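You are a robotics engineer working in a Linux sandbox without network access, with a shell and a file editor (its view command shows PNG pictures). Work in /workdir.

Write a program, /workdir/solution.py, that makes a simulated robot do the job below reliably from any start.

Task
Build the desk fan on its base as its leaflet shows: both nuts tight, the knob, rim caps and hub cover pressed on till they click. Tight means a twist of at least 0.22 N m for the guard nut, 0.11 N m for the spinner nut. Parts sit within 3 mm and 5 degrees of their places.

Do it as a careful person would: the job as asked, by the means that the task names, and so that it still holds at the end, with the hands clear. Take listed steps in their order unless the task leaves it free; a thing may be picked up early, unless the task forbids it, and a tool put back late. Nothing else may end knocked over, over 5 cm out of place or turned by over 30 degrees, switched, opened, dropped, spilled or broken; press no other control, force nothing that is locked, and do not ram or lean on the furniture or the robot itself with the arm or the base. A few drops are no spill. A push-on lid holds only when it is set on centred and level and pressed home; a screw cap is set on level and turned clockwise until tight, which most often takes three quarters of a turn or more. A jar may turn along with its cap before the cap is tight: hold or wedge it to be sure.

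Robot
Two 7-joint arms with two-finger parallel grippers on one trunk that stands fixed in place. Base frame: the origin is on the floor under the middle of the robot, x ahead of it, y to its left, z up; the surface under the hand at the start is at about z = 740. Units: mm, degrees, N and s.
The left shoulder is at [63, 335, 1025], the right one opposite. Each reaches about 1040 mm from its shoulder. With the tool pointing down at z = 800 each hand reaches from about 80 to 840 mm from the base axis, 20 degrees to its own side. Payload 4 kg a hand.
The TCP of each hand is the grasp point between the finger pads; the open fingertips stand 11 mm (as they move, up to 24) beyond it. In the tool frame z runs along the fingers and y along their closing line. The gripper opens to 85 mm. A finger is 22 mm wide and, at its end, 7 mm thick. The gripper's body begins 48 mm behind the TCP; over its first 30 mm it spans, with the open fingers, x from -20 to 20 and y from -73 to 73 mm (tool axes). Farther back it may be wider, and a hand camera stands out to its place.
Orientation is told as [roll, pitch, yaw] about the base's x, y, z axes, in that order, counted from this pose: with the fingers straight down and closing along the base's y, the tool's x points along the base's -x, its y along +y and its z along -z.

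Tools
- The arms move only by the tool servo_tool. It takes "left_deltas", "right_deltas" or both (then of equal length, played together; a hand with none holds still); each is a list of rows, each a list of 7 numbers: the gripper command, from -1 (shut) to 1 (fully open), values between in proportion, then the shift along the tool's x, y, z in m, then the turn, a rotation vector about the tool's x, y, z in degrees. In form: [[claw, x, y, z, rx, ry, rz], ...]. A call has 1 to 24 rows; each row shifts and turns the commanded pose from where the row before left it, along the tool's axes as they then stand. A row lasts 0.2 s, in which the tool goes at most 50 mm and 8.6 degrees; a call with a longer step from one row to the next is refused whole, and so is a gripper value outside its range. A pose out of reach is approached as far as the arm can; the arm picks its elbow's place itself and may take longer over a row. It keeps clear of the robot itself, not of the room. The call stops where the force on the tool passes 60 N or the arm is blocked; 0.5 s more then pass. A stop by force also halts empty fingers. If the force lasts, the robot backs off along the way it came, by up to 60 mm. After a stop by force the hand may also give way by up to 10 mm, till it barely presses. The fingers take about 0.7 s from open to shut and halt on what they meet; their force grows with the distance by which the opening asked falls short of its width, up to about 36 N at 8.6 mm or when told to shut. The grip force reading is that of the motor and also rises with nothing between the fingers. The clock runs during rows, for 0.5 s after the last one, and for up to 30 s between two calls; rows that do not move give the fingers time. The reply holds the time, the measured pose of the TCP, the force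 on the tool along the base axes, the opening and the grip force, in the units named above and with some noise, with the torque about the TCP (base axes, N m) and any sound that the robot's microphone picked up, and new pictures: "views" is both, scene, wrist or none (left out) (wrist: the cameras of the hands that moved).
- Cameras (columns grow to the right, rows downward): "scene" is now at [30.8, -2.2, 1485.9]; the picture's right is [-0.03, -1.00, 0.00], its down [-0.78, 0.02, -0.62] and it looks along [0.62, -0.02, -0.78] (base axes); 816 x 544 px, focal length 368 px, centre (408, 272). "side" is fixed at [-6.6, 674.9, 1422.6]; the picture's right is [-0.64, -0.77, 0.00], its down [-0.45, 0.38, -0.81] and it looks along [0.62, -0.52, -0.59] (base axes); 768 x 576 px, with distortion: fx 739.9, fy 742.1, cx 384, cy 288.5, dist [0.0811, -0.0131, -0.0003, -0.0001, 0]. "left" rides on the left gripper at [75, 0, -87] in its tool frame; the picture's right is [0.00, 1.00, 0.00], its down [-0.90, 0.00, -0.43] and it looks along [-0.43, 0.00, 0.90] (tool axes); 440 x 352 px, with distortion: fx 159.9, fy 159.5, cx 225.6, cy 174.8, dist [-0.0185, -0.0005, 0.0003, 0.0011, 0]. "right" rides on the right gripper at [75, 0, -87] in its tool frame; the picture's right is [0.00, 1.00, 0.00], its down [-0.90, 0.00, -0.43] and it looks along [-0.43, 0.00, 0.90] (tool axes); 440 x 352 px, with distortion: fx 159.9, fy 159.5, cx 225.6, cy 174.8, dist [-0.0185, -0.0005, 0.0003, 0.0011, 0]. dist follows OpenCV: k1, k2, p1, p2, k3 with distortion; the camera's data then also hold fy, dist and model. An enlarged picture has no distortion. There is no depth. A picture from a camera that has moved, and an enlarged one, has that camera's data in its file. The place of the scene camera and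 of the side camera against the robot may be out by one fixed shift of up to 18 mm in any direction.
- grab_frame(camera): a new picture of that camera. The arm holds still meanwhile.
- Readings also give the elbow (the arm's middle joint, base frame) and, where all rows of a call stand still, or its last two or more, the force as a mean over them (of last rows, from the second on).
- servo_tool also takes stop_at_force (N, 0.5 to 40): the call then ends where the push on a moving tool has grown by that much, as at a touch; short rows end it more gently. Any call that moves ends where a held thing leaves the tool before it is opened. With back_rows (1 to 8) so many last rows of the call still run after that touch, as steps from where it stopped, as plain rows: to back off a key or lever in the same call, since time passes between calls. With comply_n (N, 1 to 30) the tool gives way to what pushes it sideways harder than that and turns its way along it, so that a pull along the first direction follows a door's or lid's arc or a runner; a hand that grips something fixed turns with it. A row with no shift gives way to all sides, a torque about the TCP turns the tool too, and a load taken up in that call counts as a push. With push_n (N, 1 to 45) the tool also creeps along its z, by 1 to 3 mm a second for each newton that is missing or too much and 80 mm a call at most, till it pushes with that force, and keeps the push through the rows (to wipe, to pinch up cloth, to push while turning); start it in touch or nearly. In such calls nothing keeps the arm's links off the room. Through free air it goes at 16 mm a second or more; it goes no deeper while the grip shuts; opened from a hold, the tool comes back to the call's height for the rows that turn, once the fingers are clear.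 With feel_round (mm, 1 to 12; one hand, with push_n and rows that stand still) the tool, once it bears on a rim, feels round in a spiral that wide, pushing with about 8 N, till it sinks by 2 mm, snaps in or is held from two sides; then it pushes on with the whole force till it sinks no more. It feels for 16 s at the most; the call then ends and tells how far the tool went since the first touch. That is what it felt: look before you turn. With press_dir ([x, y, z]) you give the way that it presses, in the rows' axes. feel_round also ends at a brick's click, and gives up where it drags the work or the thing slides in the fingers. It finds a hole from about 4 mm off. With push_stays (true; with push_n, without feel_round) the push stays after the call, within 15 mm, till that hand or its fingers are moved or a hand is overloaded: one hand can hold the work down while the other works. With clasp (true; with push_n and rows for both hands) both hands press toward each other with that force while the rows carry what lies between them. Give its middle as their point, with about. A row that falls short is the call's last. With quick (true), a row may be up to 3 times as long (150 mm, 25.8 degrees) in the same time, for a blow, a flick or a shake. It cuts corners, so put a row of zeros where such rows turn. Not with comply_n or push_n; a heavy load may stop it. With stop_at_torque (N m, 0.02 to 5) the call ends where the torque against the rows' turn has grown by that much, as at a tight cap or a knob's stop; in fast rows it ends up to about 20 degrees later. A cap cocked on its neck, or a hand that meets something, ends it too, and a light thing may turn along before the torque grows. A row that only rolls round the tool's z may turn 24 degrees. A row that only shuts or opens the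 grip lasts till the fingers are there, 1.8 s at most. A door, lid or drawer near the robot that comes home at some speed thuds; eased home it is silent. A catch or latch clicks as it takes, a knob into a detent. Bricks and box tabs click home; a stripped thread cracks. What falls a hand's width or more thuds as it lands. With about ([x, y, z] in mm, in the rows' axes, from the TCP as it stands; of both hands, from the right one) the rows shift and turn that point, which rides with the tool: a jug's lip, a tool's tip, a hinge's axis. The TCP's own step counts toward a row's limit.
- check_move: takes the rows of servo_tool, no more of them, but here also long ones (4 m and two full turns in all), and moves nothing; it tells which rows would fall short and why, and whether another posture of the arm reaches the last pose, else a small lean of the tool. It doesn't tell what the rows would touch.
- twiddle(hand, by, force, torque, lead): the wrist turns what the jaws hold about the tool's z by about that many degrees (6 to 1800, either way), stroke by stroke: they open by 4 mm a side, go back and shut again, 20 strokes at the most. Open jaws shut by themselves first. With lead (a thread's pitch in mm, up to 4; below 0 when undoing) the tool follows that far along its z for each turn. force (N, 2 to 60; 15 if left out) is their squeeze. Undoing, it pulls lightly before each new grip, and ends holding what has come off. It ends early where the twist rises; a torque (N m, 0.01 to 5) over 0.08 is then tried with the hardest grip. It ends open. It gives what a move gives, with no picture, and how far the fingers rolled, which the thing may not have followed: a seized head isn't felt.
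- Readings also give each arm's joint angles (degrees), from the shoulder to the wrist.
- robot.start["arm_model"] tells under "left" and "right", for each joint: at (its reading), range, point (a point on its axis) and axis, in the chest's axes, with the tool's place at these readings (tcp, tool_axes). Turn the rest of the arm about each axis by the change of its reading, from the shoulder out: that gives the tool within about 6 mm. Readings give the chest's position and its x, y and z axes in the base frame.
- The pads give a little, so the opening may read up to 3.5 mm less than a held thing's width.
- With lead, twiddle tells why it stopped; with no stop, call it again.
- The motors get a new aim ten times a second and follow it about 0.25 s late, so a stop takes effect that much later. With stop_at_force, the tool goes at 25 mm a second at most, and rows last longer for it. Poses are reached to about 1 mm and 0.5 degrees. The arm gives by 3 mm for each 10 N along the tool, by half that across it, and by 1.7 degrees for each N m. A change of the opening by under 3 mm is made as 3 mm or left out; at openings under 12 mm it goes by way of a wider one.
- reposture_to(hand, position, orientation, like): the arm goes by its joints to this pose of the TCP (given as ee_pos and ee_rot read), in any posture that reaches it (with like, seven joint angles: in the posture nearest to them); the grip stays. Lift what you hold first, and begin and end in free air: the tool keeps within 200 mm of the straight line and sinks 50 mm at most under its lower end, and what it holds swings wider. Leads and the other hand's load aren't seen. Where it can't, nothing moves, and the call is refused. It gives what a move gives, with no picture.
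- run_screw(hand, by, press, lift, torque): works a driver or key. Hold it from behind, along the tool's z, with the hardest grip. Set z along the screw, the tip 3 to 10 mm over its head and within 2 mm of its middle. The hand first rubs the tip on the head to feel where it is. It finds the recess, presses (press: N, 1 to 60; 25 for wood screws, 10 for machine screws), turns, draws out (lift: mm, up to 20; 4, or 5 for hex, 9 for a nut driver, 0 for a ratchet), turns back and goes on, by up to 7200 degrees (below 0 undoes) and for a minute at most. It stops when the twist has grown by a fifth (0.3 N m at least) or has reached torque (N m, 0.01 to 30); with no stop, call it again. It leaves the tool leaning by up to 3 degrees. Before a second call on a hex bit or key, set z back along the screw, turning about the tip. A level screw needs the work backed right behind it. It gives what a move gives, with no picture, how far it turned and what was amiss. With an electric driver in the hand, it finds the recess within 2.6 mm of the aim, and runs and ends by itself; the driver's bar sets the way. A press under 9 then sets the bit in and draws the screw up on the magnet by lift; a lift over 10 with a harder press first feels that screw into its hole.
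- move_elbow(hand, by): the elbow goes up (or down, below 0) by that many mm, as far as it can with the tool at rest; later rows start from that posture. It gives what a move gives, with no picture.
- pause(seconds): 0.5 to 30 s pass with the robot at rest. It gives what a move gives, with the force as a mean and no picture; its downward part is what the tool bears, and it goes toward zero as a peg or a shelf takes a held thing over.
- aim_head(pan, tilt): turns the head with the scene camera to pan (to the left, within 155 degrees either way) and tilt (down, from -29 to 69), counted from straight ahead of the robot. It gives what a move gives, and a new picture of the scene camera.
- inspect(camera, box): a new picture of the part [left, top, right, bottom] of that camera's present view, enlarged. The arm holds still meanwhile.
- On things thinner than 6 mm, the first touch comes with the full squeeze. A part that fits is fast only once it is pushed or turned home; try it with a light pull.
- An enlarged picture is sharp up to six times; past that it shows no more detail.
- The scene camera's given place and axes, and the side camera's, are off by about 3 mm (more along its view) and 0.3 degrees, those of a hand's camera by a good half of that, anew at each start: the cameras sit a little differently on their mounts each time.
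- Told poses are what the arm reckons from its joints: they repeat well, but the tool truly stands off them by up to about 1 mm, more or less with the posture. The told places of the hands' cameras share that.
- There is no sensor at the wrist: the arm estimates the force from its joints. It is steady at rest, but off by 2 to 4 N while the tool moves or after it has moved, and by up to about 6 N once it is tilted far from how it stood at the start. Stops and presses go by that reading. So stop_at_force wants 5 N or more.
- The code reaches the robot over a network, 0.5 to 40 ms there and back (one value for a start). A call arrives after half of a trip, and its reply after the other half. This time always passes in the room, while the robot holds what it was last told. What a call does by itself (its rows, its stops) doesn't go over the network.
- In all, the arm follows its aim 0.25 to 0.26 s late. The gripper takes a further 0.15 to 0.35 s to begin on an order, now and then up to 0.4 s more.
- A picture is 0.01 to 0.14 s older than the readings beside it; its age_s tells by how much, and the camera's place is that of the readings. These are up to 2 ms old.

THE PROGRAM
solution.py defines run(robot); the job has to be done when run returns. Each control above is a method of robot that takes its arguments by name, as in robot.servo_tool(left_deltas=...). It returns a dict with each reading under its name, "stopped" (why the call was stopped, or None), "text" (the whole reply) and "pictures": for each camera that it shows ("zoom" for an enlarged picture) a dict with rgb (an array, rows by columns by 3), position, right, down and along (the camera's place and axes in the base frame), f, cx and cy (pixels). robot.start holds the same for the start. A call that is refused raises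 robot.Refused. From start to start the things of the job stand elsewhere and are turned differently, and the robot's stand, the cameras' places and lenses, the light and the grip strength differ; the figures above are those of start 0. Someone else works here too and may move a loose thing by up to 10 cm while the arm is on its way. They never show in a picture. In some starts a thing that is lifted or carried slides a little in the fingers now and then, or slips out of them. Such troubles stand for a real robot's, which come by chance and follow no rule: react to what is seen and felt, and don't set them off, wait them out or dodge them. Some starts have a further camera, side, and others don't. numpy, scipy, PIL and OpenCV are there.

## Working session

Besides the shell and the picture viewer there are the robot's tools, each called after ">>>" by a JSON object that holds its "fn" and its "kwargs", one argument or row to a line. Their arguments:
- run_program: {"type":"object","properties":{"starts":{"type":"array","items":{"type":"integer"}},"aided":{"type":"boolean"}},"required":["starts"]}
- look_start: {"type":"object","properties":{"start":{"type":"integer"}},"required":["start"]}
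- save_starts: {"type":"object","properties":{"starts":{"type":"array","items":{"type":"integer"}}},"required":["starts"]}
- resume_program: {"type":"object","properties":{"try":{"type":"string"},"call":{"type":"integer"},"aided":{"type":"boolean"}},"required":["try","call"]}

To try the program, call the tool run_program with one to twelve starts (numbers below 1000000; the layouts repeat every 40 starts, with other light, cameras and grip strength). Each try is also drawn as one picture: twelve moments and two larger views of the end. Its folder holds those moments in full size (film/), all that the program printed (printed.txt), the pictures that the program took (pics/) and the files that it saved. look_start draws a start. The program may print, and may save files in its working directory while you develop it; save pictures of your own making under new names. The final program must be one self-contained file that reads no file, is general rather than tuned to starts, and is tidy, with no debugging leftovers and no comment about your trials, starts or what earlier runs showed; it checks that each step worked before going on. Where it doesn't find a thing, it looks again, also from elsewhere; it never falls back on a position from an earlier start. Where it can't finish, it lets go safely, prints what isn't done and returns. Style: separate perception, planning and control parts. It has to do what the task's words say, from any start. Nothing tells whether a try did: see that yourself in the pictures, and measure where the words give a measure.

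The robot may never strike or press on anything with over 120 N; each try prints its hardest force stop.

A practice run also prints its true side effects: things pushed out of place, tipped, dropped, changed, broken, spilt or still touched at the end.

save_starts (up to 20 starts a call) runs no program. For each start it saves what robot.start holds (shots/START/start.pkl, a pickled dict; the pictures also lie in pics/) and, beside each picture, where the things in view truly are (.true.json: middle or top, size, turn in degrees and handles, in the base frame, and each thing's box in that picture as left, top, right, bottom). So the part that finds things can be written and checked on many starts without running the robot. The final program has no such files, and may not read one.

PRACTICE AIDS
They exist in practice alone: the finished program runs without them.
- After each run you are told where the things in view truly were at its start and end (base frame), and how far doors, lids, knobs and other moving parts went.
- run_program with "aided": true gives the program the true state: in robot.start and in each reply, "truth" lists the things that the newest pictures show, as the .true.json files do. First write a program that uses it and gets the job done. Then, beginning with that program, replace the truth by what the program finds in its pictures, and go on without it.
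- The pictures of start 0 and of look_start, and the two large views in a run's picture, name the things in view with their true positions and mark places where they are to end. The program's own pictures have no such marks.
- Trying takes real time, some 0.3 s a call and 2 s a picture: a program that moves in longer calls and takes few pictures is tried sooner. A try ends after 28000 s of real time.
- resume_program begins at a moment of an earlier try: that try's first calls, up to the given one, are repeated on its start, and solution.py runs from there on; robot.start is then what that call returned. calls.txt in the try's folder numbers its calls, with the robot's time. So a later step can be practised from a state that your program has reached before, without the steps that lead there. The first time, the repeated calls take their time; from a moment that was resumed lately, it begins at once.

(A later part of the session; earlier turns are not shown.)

View /workdir/tmp/m.png

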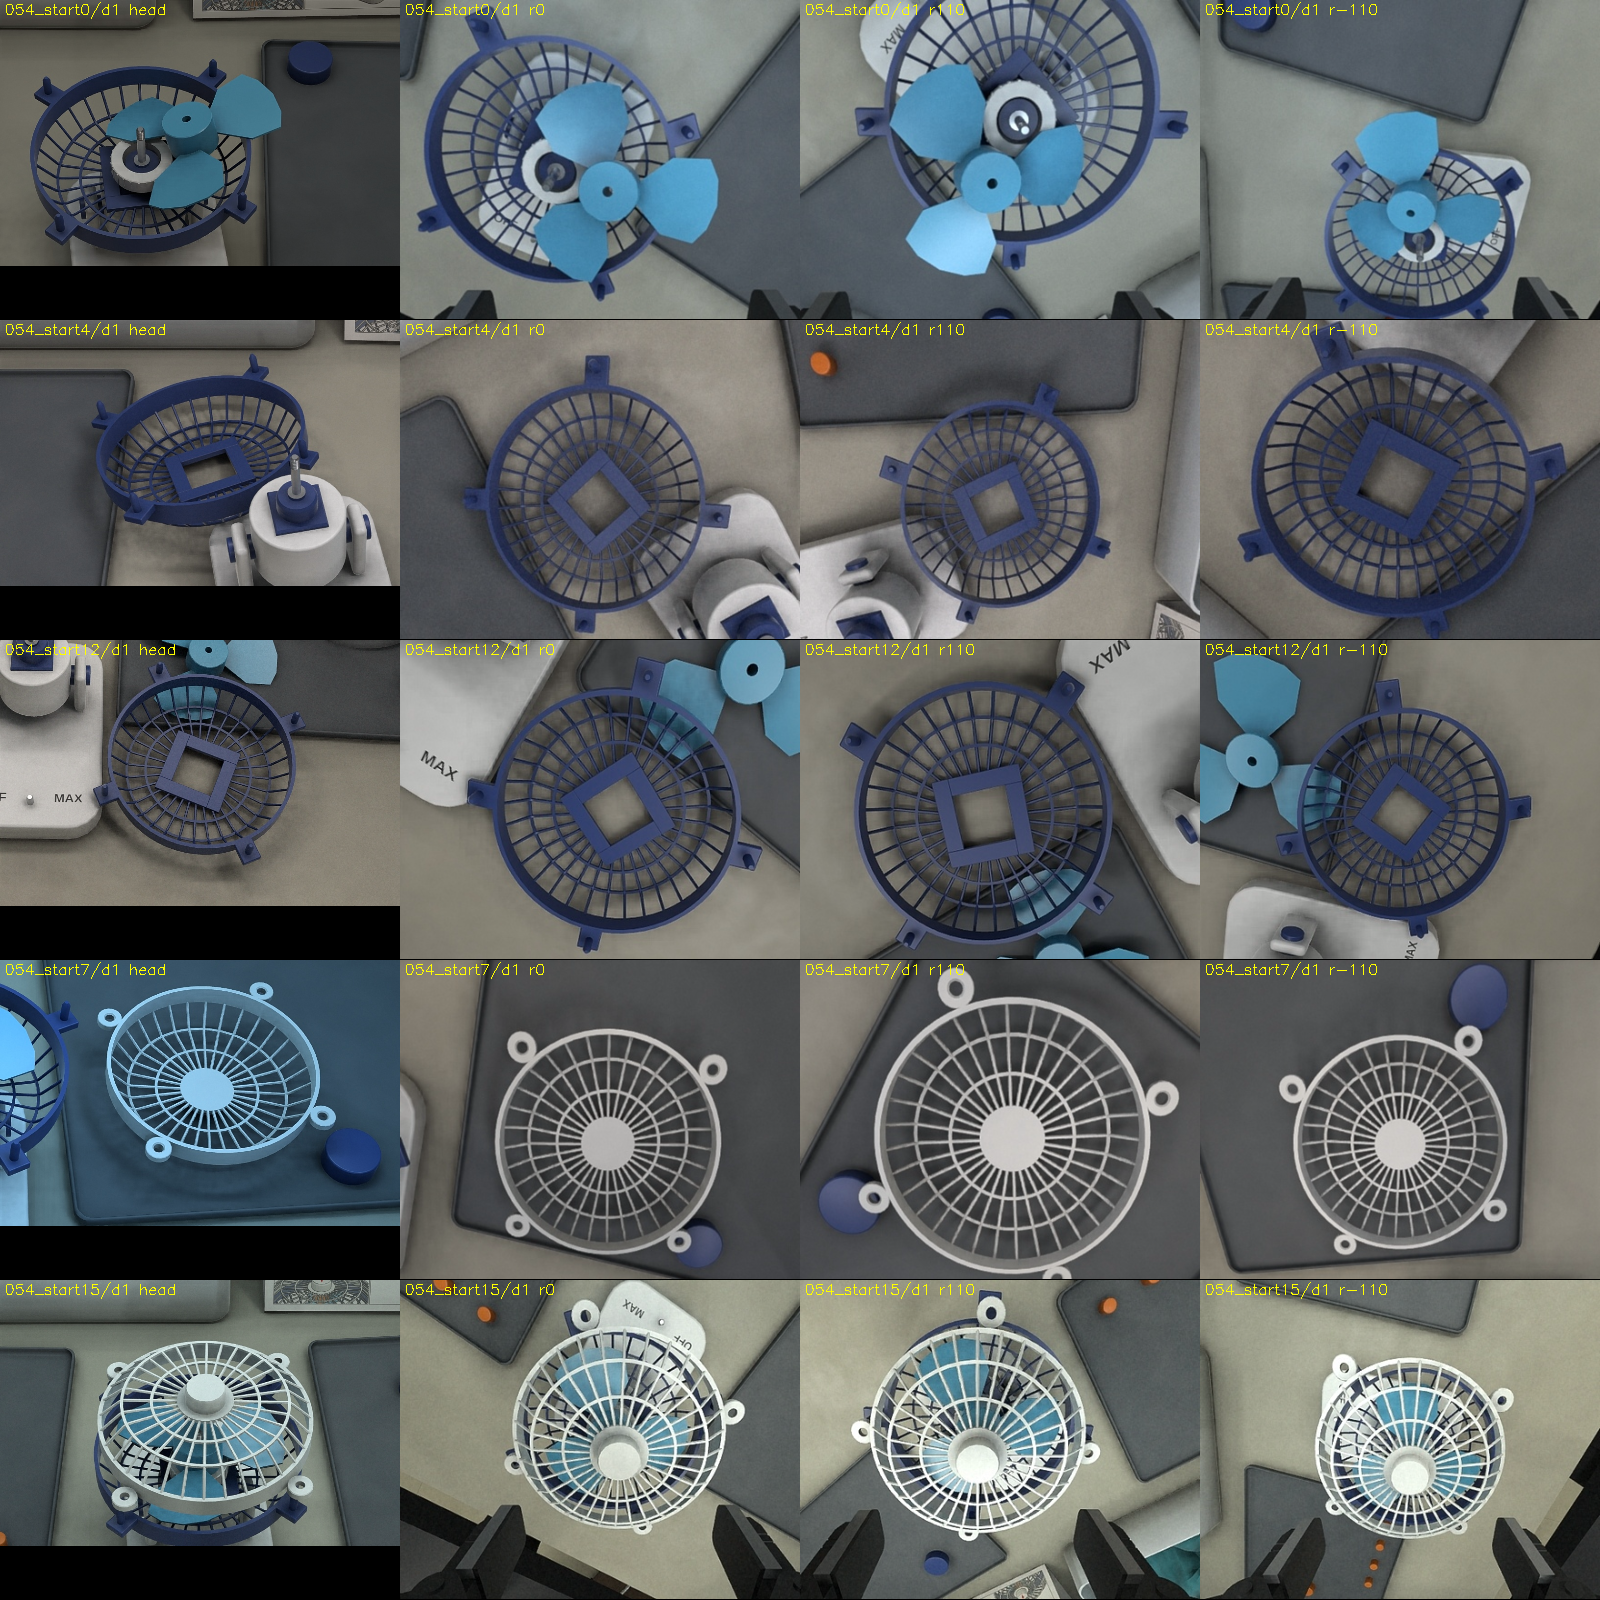

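```bash
cd /workdir && cat src/b_solids.py; cat tmp/inject.py
```

```text
# ============================================================================
# Shapes. A part is a list of solids in its own frame, z up from its foot.
# A solid gives its outline (points, tangents, outward hints, edge rounding)
# and the distance at which rays enter it.
# ============================================================================

NOTHING, WHITE, NAVY, AZURE, ORANGE, STEEL, HAND = range(7)


def _slab(start, rays, low, high):
    """The stretch of each ray in which one coordinate lies between two bounds."""
    rays = np.where(np.abs(rays) < 1e-9, 1e-9, rays)
    a, b = (low - start) / rays, (high - start) / rays
    return np.minimum(a, b), np.maximum(a, b)


def _within_radius(start, rays, radius):
    """The stretch of each ray that lies within a radius of the z axis."""
    a = np.maximum((rays[:, :2] ** 2).sum(1), 1e-12)
    b = rays[:, :2] @ start[:2]
    square = b * b - a * (start[:2] @ start[:2] - radius ** 2)
    root = np.sqrt(np.maximum(square, 0))
    return (np.where(square > 0, (-b - root) / a, np.inf),
            np.where(square > 0, (-b + root) / a, -np.inf))


def _ring(radius, spacing):
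    count = int(max(12, 2 * np.pi * radius / spacing))
    angles = np.arange(count) * 2 * np.pi / count
    outward = np.stack([np.cos(angles), np.sin(angles), 0 * angles], 1)
    return outward, np.cross(UP, outward)


def _line(a, b, outward, rounding, spacing):
    count = int(max(2, np.linalg.norm(b - a) / spacing))
    points = a + np.outer((np.arange(count) + 0.5) / count, b - a)
    return points, np.tile(unit(b - a), (count, 1)), np.tile(outward, (count, 1)), rounding


class Tube:
    """An upright cylinder, with a bore if it has one. rounding: one value, or top and foot."""

    def __init__(self, tone, radius, z0, z1, bore=0.0, at=(0, 0), rounding=0.0, sharp=True):
        self.tone, self.radius, self.z0, self.z1 = tone, radius, z0, z1
        self.bore, self.sharp = bore, sharp
        self.top, self.foot = np.broadcast_to(rounding, 2)
        self.at = np.array([at[0], at[1], 0.0])

    def outline(self, eye, spacing):
        low, high = self.z0 + self.foot, self.z1 - self.top
        for z, side, b in ((high, 1, self.top), (low, -1, self.foot)):
            out, along = _ring(self.radius, spacing)
            yield self.at + out * (self.radius - b) + UP * z, along, out + side * UP, b
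        if self.bore:
            for z, side in ((self.z1, 1), (self.z0, -1)):
                out, along = _ring(self.bore, spacing)
                yield self.at + out * self.bore + UP * z, along, side * UP - out, 0.0
        to_eye = eye - self.at
        reach = np.hypot(*to_eye[:2])
        if reach > self.radius:
            for side in (1, -1):
                out = heading(bearing(to_eye) + side * np.degrees(np.arccos(self.radius / reach)))
                foot = self.at + out * self.radius
                yield _line(foot + UP * low, foot + UP * high, out, 0.0, spacing)

    def hit(self, eye, rays):
        start = eye - self.at
        z_in, z_out = _slab(start[2], rays[:, 2], self.z0, self.z1)
        r_in, r_out = _within_radius(start, rays, self.radius)
        near, far = np.maximum(z_in, r_in), np.minimum(z_out, r_out)
        if self.bore:
            b_in, b_out = _within_radius(start, rays, self.bore)
            near = np.where((b_in < near) & (near < b_out), b_out, near)
        return np.where((near < far) & (far > 0), near, np.inf)


class Block:
    """An upright box, turned by yaw."""

    def __init__(self, tone, half, z0, z1, at=(0, 0), yaw=0.0, rounding=0.0, sharp=True):
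        self.tone, self.rounding, self.sharp = tone, rounding, sharp
        self.half = np.array([half[0], half[1], (z1 - z0) / 2])
        self.pose = Pose.level([at[0], at[1], (z0 + z1) / 2], yaw)

    def outline(self, eye, spacing):
        half = self.half - self.rounding
        for axis in (0, 1):
            along = np.eye(3)[axis] * half[axis]
            for side in (1, -1):
                for level in (1, -1):
                    out = np.eye(3)[1 - axis] * side + UP * level
                    yield _line(self.pose(out * half - along), self.pose(out * half + along),
                                self.pose.R @ out, self.rounding, spacing)

    def hit(self, eye, rays):
        near, far = _slab(self.pose.inverse()(eye), rays @ self.pose.R, -self.half, self.half)
        near, far = near.max(1), far.min(1)
        return np.where((near < far) & (far > 0), near, np.inf)


class Wire:
    """A level ring of round wire."""

    def __init__(self, tone, radius, z, gauge):
        self.tone, self.radius, self.z, self.gauge, self.sharp = tone, radius, z, gauge, True
        self.hit = Tube(tone, radius + gauge, z - gauge / 2, z + gauge / 2, radius - gauge).hit

    def outline(self, eye, spacing):
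        out, along = _ring(self.radius, spacing)
        for side in (1, -1):
            yield out * self.radius + UP * self.z, along, out * side, self.gauge


class Turned:
    """A solid that is put into another attitude."""

    def __init__(self, solid, pose):
        self.solid, self.pose, self.tone, self.sharp = solid, pose, solid.tone, solid.sharp

    def outline(self, eye, spacing):
        for points, along, out, rounding in self.solid.outline(self.pose.inverse()(eye), spacing):
            yield self.pose(points), along @ self.pose.R.T, out @ self.pose.R.T, rounding

    def hit(self, eye, rays):
        return self.solid.hit(self.pose.inverse()(eye), rays @ self.pose.R)


def first_hit(eye, rays, things):
    """Distance to, and tone of, the nearest solid along each ray. things: (solids, pose) pairs."""
    depth, tone = np.full(len(rays), np.inf), np.full(len(rays), NOTHING)
    for solids, pose in things:
        start, local = pose.inverse()(eye), rays @ pose.R
        for solid in solids:
            distance = solid.hit(start, local)
            nearer = distance < depth
            depth[nearer], tone[nearer] = distance[nearer], solid.tone
    return depth, tone

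# ---- emulated slips (development only)
_I = dict(rows=None, done=set(), rng=None, chance=0.3)
_take0 = Job.take
def _take(self, arm, thing, *a):
    _take0(self, arm, thing, *a)
    if _I['rng'] is None: _I['rng'] = np.random.default_rng(int(abs(self.link.robot.start['left_ee_pos'][0]) * 10) + SALT)
    key = (len(self.steps), thing.part is BASE); _I['rows'] = None
    if key not in _I['done'] and thing.part is not BASE:
        _I['done'].add(key); u, n = _I['rng'].random(), int(_I['rng'].integers(4, 34))
        if u < _I['chance']: _I['rows'] = n
Job.take = _take
_play1 = Arm.play
def _play2(self, rows, **o):
    if not self.held or _I['rows'] is None or o: return _play1(self, rows, **o)
    if len(rows) <= _I['rows']:
        _I['rows'] -= len(rows); return _play1(self, rows, **o)
    n, _I['rows'] = _I['rows'], None
    rows = [list(r) for r in rows[:n + 3]]
    for r in rows[n:]: r[0] = min(1.0, (self.held.width + 25) / 42.5 - 1)
    _play1(self, rows + [[rows[-1][0], 0, 0, 0, 0, 0, 0]] * 2 + self.still(2))
    print(f'DROPPED {self.held.name} at {self.pose.p.round()}')
    return 'the held thing left the tool (emulated)'
Arm.play = _play2
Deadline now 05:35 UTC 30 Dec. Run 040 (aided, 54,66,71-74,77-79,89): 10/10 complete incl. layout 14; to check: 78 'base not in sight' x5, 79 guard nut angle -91
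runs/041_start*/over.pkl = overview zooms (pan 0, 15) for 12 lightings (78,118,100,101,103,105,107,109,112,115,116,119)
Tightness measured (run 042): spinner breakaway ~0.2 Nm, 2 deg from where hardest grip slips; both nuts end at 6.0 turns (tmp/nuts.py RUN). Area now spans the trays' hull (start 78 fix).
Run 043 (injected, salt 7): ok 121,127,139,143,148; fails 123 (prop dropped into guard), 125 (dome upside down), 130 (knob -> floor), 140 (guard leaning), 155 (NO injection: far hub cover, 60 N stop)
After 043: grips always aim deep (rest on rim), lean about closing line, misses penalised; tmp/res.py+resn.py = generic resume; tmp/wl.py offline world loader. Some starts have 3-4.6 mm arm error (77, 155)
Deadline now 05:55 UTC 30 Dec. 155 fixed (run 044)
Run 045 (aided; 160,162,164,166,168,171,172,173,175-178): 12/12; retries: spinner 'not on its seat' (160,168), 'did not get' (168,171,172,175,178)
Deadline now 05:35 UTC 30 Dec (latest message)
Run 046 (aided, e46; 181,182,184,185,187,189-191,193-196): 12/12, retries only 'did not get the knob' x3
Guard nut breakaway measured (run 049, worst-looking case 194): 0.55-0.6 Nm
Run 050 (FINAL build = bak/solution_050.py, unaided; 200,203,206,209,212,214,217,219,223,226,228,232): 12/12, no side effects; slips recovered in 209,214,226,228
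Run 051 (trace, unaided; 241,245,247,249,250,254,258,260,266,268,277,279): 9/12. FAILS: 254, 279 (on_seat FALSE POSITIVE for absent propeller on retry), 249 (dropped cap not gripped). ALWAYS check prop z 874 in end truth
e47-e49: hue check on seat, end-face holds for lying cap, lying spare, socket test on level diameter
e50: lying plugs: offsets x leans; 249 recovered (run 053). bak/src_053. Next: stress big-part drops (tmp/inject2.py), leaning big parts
```

```bash
cd /workdir; for r in 029 031 040 045 046 050 051; do for d in runs/${r}_start*; do grep -H -i "left the\|not seen in the fingers" $d/printed.txt $d/trace.txt 2>/dev/null | cut -c1-190 | grep -i "trouble" | sort -u; done; done | head -60; cat tmp/trace.py
```

```text
runs/050_start209/printed.txt:Trouble: the left arm was stopped: stopped in row 6 (left hand): the held thing left the tool; the commanded pose is now the measured one.
runs/050_start214/printed.txt:Trouble: the hub cover has left the fingers.
runs/050_start214/printed.txt:Trouble: the right arm was stopped: stopped in row 4 (right hand): the held thing left the tool; the commanded pose is now the measured one.
runs/050_start226/printed.txt:Trouble: the knob is not seen in the fingers.
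runs/050_start226/printed.txt:Trouble: the left arm was stopped: stopped in row 3 (left hand): the held thing left the tool; the commanded pose is now the measured one.
runs/050_start226/printed.txt:Trouble: the right arm was stopped: stopped in row 6 (right hand): the held thing left the tool; the commanded pose is now the measured one.
runs/050_start228/printed.txt:Trouble: the right arm was stopped: stopped in row 6 (right hand): the held thing left the tool; the commanded pose is now the measured one.
runs/051_start249/printed.txt:Trouble: the left arm was stopped: stopped in row 8 (left hand): the held thing left the tool; the commanded p
runs/051_start249/trace.txt:[ 751.0 #349] >>> Trouble: the left arm was stopped: stopped in row 8 (left hand): the held thing left the tool; the commanded pose is now the measured one.
runs/051_start254/printed.txt:Trouble: the right arm was stopped: stopped in row 5 (right hand): the held thing left the tool; the commanded
runs/051_start254/trace.txt:[ 389.3 #188] >>> Trouble: the right arm was stopped: stopped in row 5 (right hand): the held thing left the tool; the commanded pose is now the measured one.
runs/051_start277/printed.txt:Trouble: the right arm was stopped: stopped in row 16 (right hand): the held thing left the tool; the commande
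runs/051_start277/trace.txt:[  37.2 #19] >>> Trouble: the right arm was stopped: stopped in row 16 (right hand): the held thing left the tool; the commanded pose is now the measured one.


# ---------------- development trace (never part of the final file)
import os, time, traceback, pickle
np.set_printoptions(suppress=True, precision=1, linewidth=200)
_T = dict(link=None, n=0)
import builtins
_F = open('trace.txt', 'w', buffering=1)
def _log(*a): builtins.print(f"[{_T['link'].reading['clock']:6.1f} #{_T.get('calls',0)}]", *a, file=_F)
def print(*a):
    _log('>>>', *a)
    if not str(a[0]).startswith('Fitted'): builtins.print(str(a[0])[:110])
def _nm(q): return q.name + ('' if not q.fallen else ' lying' if q is q.upright.lying else ' inverted')
_PARTS = {_nm(r): r for q in (BASE, *SPOTTING_ORDER) for r in (q, q.lying, q.inverted) if r}
def _truth(part, pose):
    tp = true_poses(_T['link'].reading.get('truth') or [], part)
    if not tp: return ''
    t = min(tp, key=lambda t: np.linalg.norm(t.p - pose.p))
    tilt = [u['tilt'] for u in _T['link'].reading['truth'] if u['name'] == TRUE_NAMES.get(part.name, part.name) and np.linalg.norm(np.array(u['centre'][:2]) - t.p[:2]) < 40]
    return f"err {(pose.p - t.p)}" + (f" TRUETILT {tilt[0]}" if tilt and tilt[0] else '') + (f" yaw {wrap(pose.yaw - t.yaw, part.period):.1f}" if part.period else '')
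_call = Link.call
def call(self, tool, **kw):
    _T['link'] = self; _T['calls'] = _T.get('calls', 0) + 1
    r = _call(self, tool, **kw)
    side = 'left' if 'left_deltas' in kw or kw.get('hand') == 'left' else 'right'
    if r.get('stopped') or r.get('heard') or tool == 'twiddle':
        _log('  ', tool, side, 'touch' if 'as much as was asked' in str(r.get('stopped')) else str(r.get('stopped'))[:90], r.get('heard') or '', '| p', np.array(r[side + '_ee_pos']), 'F', np.array(r[side + '_wrist_force']), 'w', r[side + '_gripper_width'], *([r.get('fingers rolled'), r.get('strokes')] if tool == 'twiddle' else []))
    return r
Link.call = call
def _wrap_fit(name):
    f = globals()[name]
    def g(view, what, *a, **k):
        depth = _T.get('depth', 0); _T['depth'] = depth + 1; t0 = time.process_time()
        res = f(view, what, *a, **k); pose, s = res[-2:]
        if name == 'locate_loose': what = res[0]
        _T['depth'] = depth
        if depth == 0:
            model = what if isinstance(what, Model) else Model.of(BASE) if name == 'locate_base' else Model.of(what, a[-1])
            start = what if name == 'locate_base' else a[0]
            part = model.members[0][0]; _T['n'] += 1; tag = f"o{_T['n']:03d}_{name}_{_nm(part).replace(' ', '_')}"
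            _log('  ', tag, show(pose), f"s {s:.2f} moved {pose.p - start.p}", _truth(part, pose), f"cpu {time.process_time() - t0:.1f}")
            overlay(view, model, pose, tag, 1.0)
            if name == 'locate_held':
                fp, fs = fit_pose([view], model, pose, FREE); _log('      free', fp.p - pose.p, f"tilt {fp.tilt:.1f} s {fs:.2f}")
            pickle.dump(dict(name=name, picture=view.picture, pose=(view.pose.p, view.pose.R), gains=view.rgb.sum((0, 1)) / view.picture['rgb'].sum((0, 1)), start=(start.p, start.R), fit=(pose.p, pose.R), support=s,
                members=[(_nm(q), l.p, l.R) for q, l in model.members], maybe=[(_nm(q), l.p, l.R) for q, l in model.maybe], near=[(_nm(q), l.p, l.R) for q, l in model.near], hand=[(h.p, h.R) for _, h in view.screens], truth=_T['link'].reading.get('truth'),
                widths=[_T['link'].reading[k + '_gripper_width'] for k in ('left', 'right')], tools=[_T['link'].reading[k + '_ee_pos'] for k in ('left', 'right')]) | dict(picture={k: v for k, v in view.picture.items() if k != 'rgb'}, png=cv2.imencode('.jpg', view.picture['rgb'], [cv2.IMWRITE_JPEG_QUALITY, 96])[1]), open(tag + '.pkl', 'wb'))
        return res
    globals()[name] = g
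for _n in ('locate', 'locate_loose', 'locate_base', 'locate_held', 'locate_seated', 'locate_turned'): _wrap_fit(_n)
def _wrap_method(cls, name, after=None):
    f = getattr(cls, name)
    def g(self, *a, **k):
        if _T['link'] and not after: _log(name, *[getattr(x, 'side', None) or getattr(getattr(x, 'part', None), 'name', '') for x in a])
        r = f(self, *a, **k)
        if after: after(self, r, *a, **k)
        return r
    setattr(cls, name, g)
for _n in ('find_base', 'draw_base_near', 'calibrate', 'take', 'bear_on', 'set_down', 'put_on', 'press', 'steady', 'screw', 'free_hands', 'survey'): _wrap_method(Job, _n)
_wrap_method(Job, 'calibrate', lambda s, r, arm: _log('   mount', arm.camera.mount.p, rotvec_of(arm.camera.mount.R).round(2).tolist(), show(s.world.fan), _truth(BASE, s.world.fan), 'gains', arm.camera.gains.round(2).tolist()))
_wrap_method(Job, 'find_base', lambda s, r: _log('   head mount', s.head.mount.p))
_wrap_method(Job, 'spot_loose', lambda s, r, v: _log('   loose', [(t.part.name, t.pose.p[:2].round().tolist()) for t in s.world.loose]))
_wrap_method(Job, 'take', lambda s, r, arm, th, *a: _log('   gripped', arm.pose.p, arm.read('ee_rot'), 'w', arm.opening, 'wrist', round(arm.wrist), 'grasp', arm.grasp.p))
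_wrap_method(Arm, 'lower', lambda s, r, t, *a, **k: _log('   lowered', s.side, 'touch', r, 'at', s.pose.p - t.p, 'F', s.read('wrist_force'), 'foot', (s.pose @ s.grasp).p - UP * TABLE_Z if s.held else ''))
_wrap_method(Arm, 'stroke', lambda s, r, *a: _log('   stroke', s.pose.p, 'wrist', round(s.wrist), 'F', s.read('wrist_force'), 'helperF', np.array(s.link.reading[('right' if s.side == 'left' else 'left') + '_wrist_force'])))
_play = Arm.play
def play(self, rows, **o):
    r = _play(self, rows, **o)
    if abs(self.push) > 12 and not r and not o.get('push_stays') and len(rows) > 2 and not getattr(self, 'held', None) is BASE: _log('   push', self.side, self.read('wrist_force'), 'p', self.pose.p)
    return r
Arm.play = play
_move = Arm.move
def move(self, target, *a):
    n = _T.get('calls', 0); rows = len(self.rows_to(target, *a)) + 1
    try: _move(self, target, *a)
    except Trouble:
        _log('   MOVE FAILED', self.side, target.p, self.pose.p - target.p, self.read('joint angles').round(), 'w', self.opening); raise
    if _T['calls'] - n > (rows + 23) // 24: _log('   (move repeated)', self.side, target.p, self.pose.p - target.p, self.read('joint angles').round())
Arm.move = move

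_wrap_method(Arm, 'right_elbow', lambda s, r: _log('   right_elbow', s.side, s.pose.p, s.read('joint angles').round()))
_wrap_method(Arm, 'feel_round', lambda s, r: _log('   FELT ROUND', s.side, 'foot', (s.pose @ s.grasp).p - UP * TABLE_Z, s.read('wrist_force'), [l[:200] for l in s.link.reading['text'].splitlines() if not l.startswith(('left', 'right', 'chest', 'head', 'clock'))]))
_wrap_method(Job, 'search')
_wrap_method(Job, 'look_for', lambda s, r, *a: _log('   look_for', r and (_nm(r.part), r.pose.p)))
_wrap_method(Arm, 'is_caught', lambda s, r: _log('   IS_CAUGHT', r))
_wrap_method(Job, 'set_down', lambda s, r, arm: _log('   set down as', _nm(r.part), r.pose.p, arm.read('ee_rot'), arm.read('joint angles').round()))
def _true_loose(s, r, v):
    _log('   true ', [(t['name'][:9], t['centre'], t['tilt']) for t in s.link.reading.get('truth') or [] if t['name'] in [TRUE_NAMES.get(st.part.name, st.part.name) for st in s.steps[:1]]])
_wrap_method(Job, 'spot_loose', _true_loose)

# ---- state dumps, for resuming
def _pp(p): return None if p is None else (p.p, p.R)
def _dump(job):
    w = job.world; n = _T.get('calls', 0)
    st = dict(start={k: v for k, v in job.link.robot.start.items()}, steps=len(job.steps), fan=_pp(w.fan), built=[(q.name, _pp(l)) for q, l in w.built],
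              loose=[(_nm(t.part), _pp(t.pose)) for t in w.loose], table=w.table and dict(vars(w.table)), clicks=job.link.clicks,
              job={k: v for k, v in vars(job).items() if isinstance(v, (int, float, bool))}, whole=job.head.whole,
              cams=[(_pp(c.mount), c.gains) for c in (job.head, job.arms[0].camera, job.arms[1].camera)],
              arms=[(_pp(a.aim), a.claw, a.held and _nm(a.held), _pp(a.grasp)) for a in job.arms])
    import gzip; pickle.dump(st, gzip.open(f'state_{n}.pkl.gz', 'wb', 1)); _log('   STATE', n)
_free = Job.free_hands
def _free_hands(self):
    _dump(self); return _free(self)
Job.free_hands = _free_hands
_fit = Job.fit
def _fit_step(self, step, again):
    if not again: _dump(self)
    return _fit(self, step, again)
Job.fit = _fit_step
class _Shim:
    def __init__(s, robot, start): s._r, s.start = robot, start
    def __getattr__(s, k): return getattr(s._r, k)
def resumed_job(robot, folder, n):
    import gzip; st = pickle.load(gzip.open(f'/workdir/runs/{folder}/state_{n}.pkl.gz', 'rb'))
    parts = _PARTS; P = lambda t: None if t is None else Pose(*t)
    job = Job(_Shim(robot, st['start'])); w = job.world
    job.link.reading.update(robot.start); job.link.clicks = st['clicks']; _T['link'] = job.link; _T['calls'] = n
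    job.steps = job.steps[len(job.steps) - st['steps']:]; vars(job).update(st['job']); job.head.whole = st['whole']
    w.fan = P(st['fan']); w.built = [(parts[q], P(l)) for q, l in st['built']]; w.loose = [Thing(parts[q], P(l)) for q, l in st['loose']]
    if st['table']: w.table = Table.__new__(Table); vars(w.table).update(st['table'])
    for c, (m, g) in zip((job.head, job.arms[0].camera, job.arms[1].camera), st['cams']): c.mount, c.gains = P(m), g
    for a, (aim, claw, held, grasp) in zip(job.arms, st['arms']): a.aim, a.claw, a.held, a.grasp = P(aim), claw, parts.get(held), P(grasp)
    return job
```

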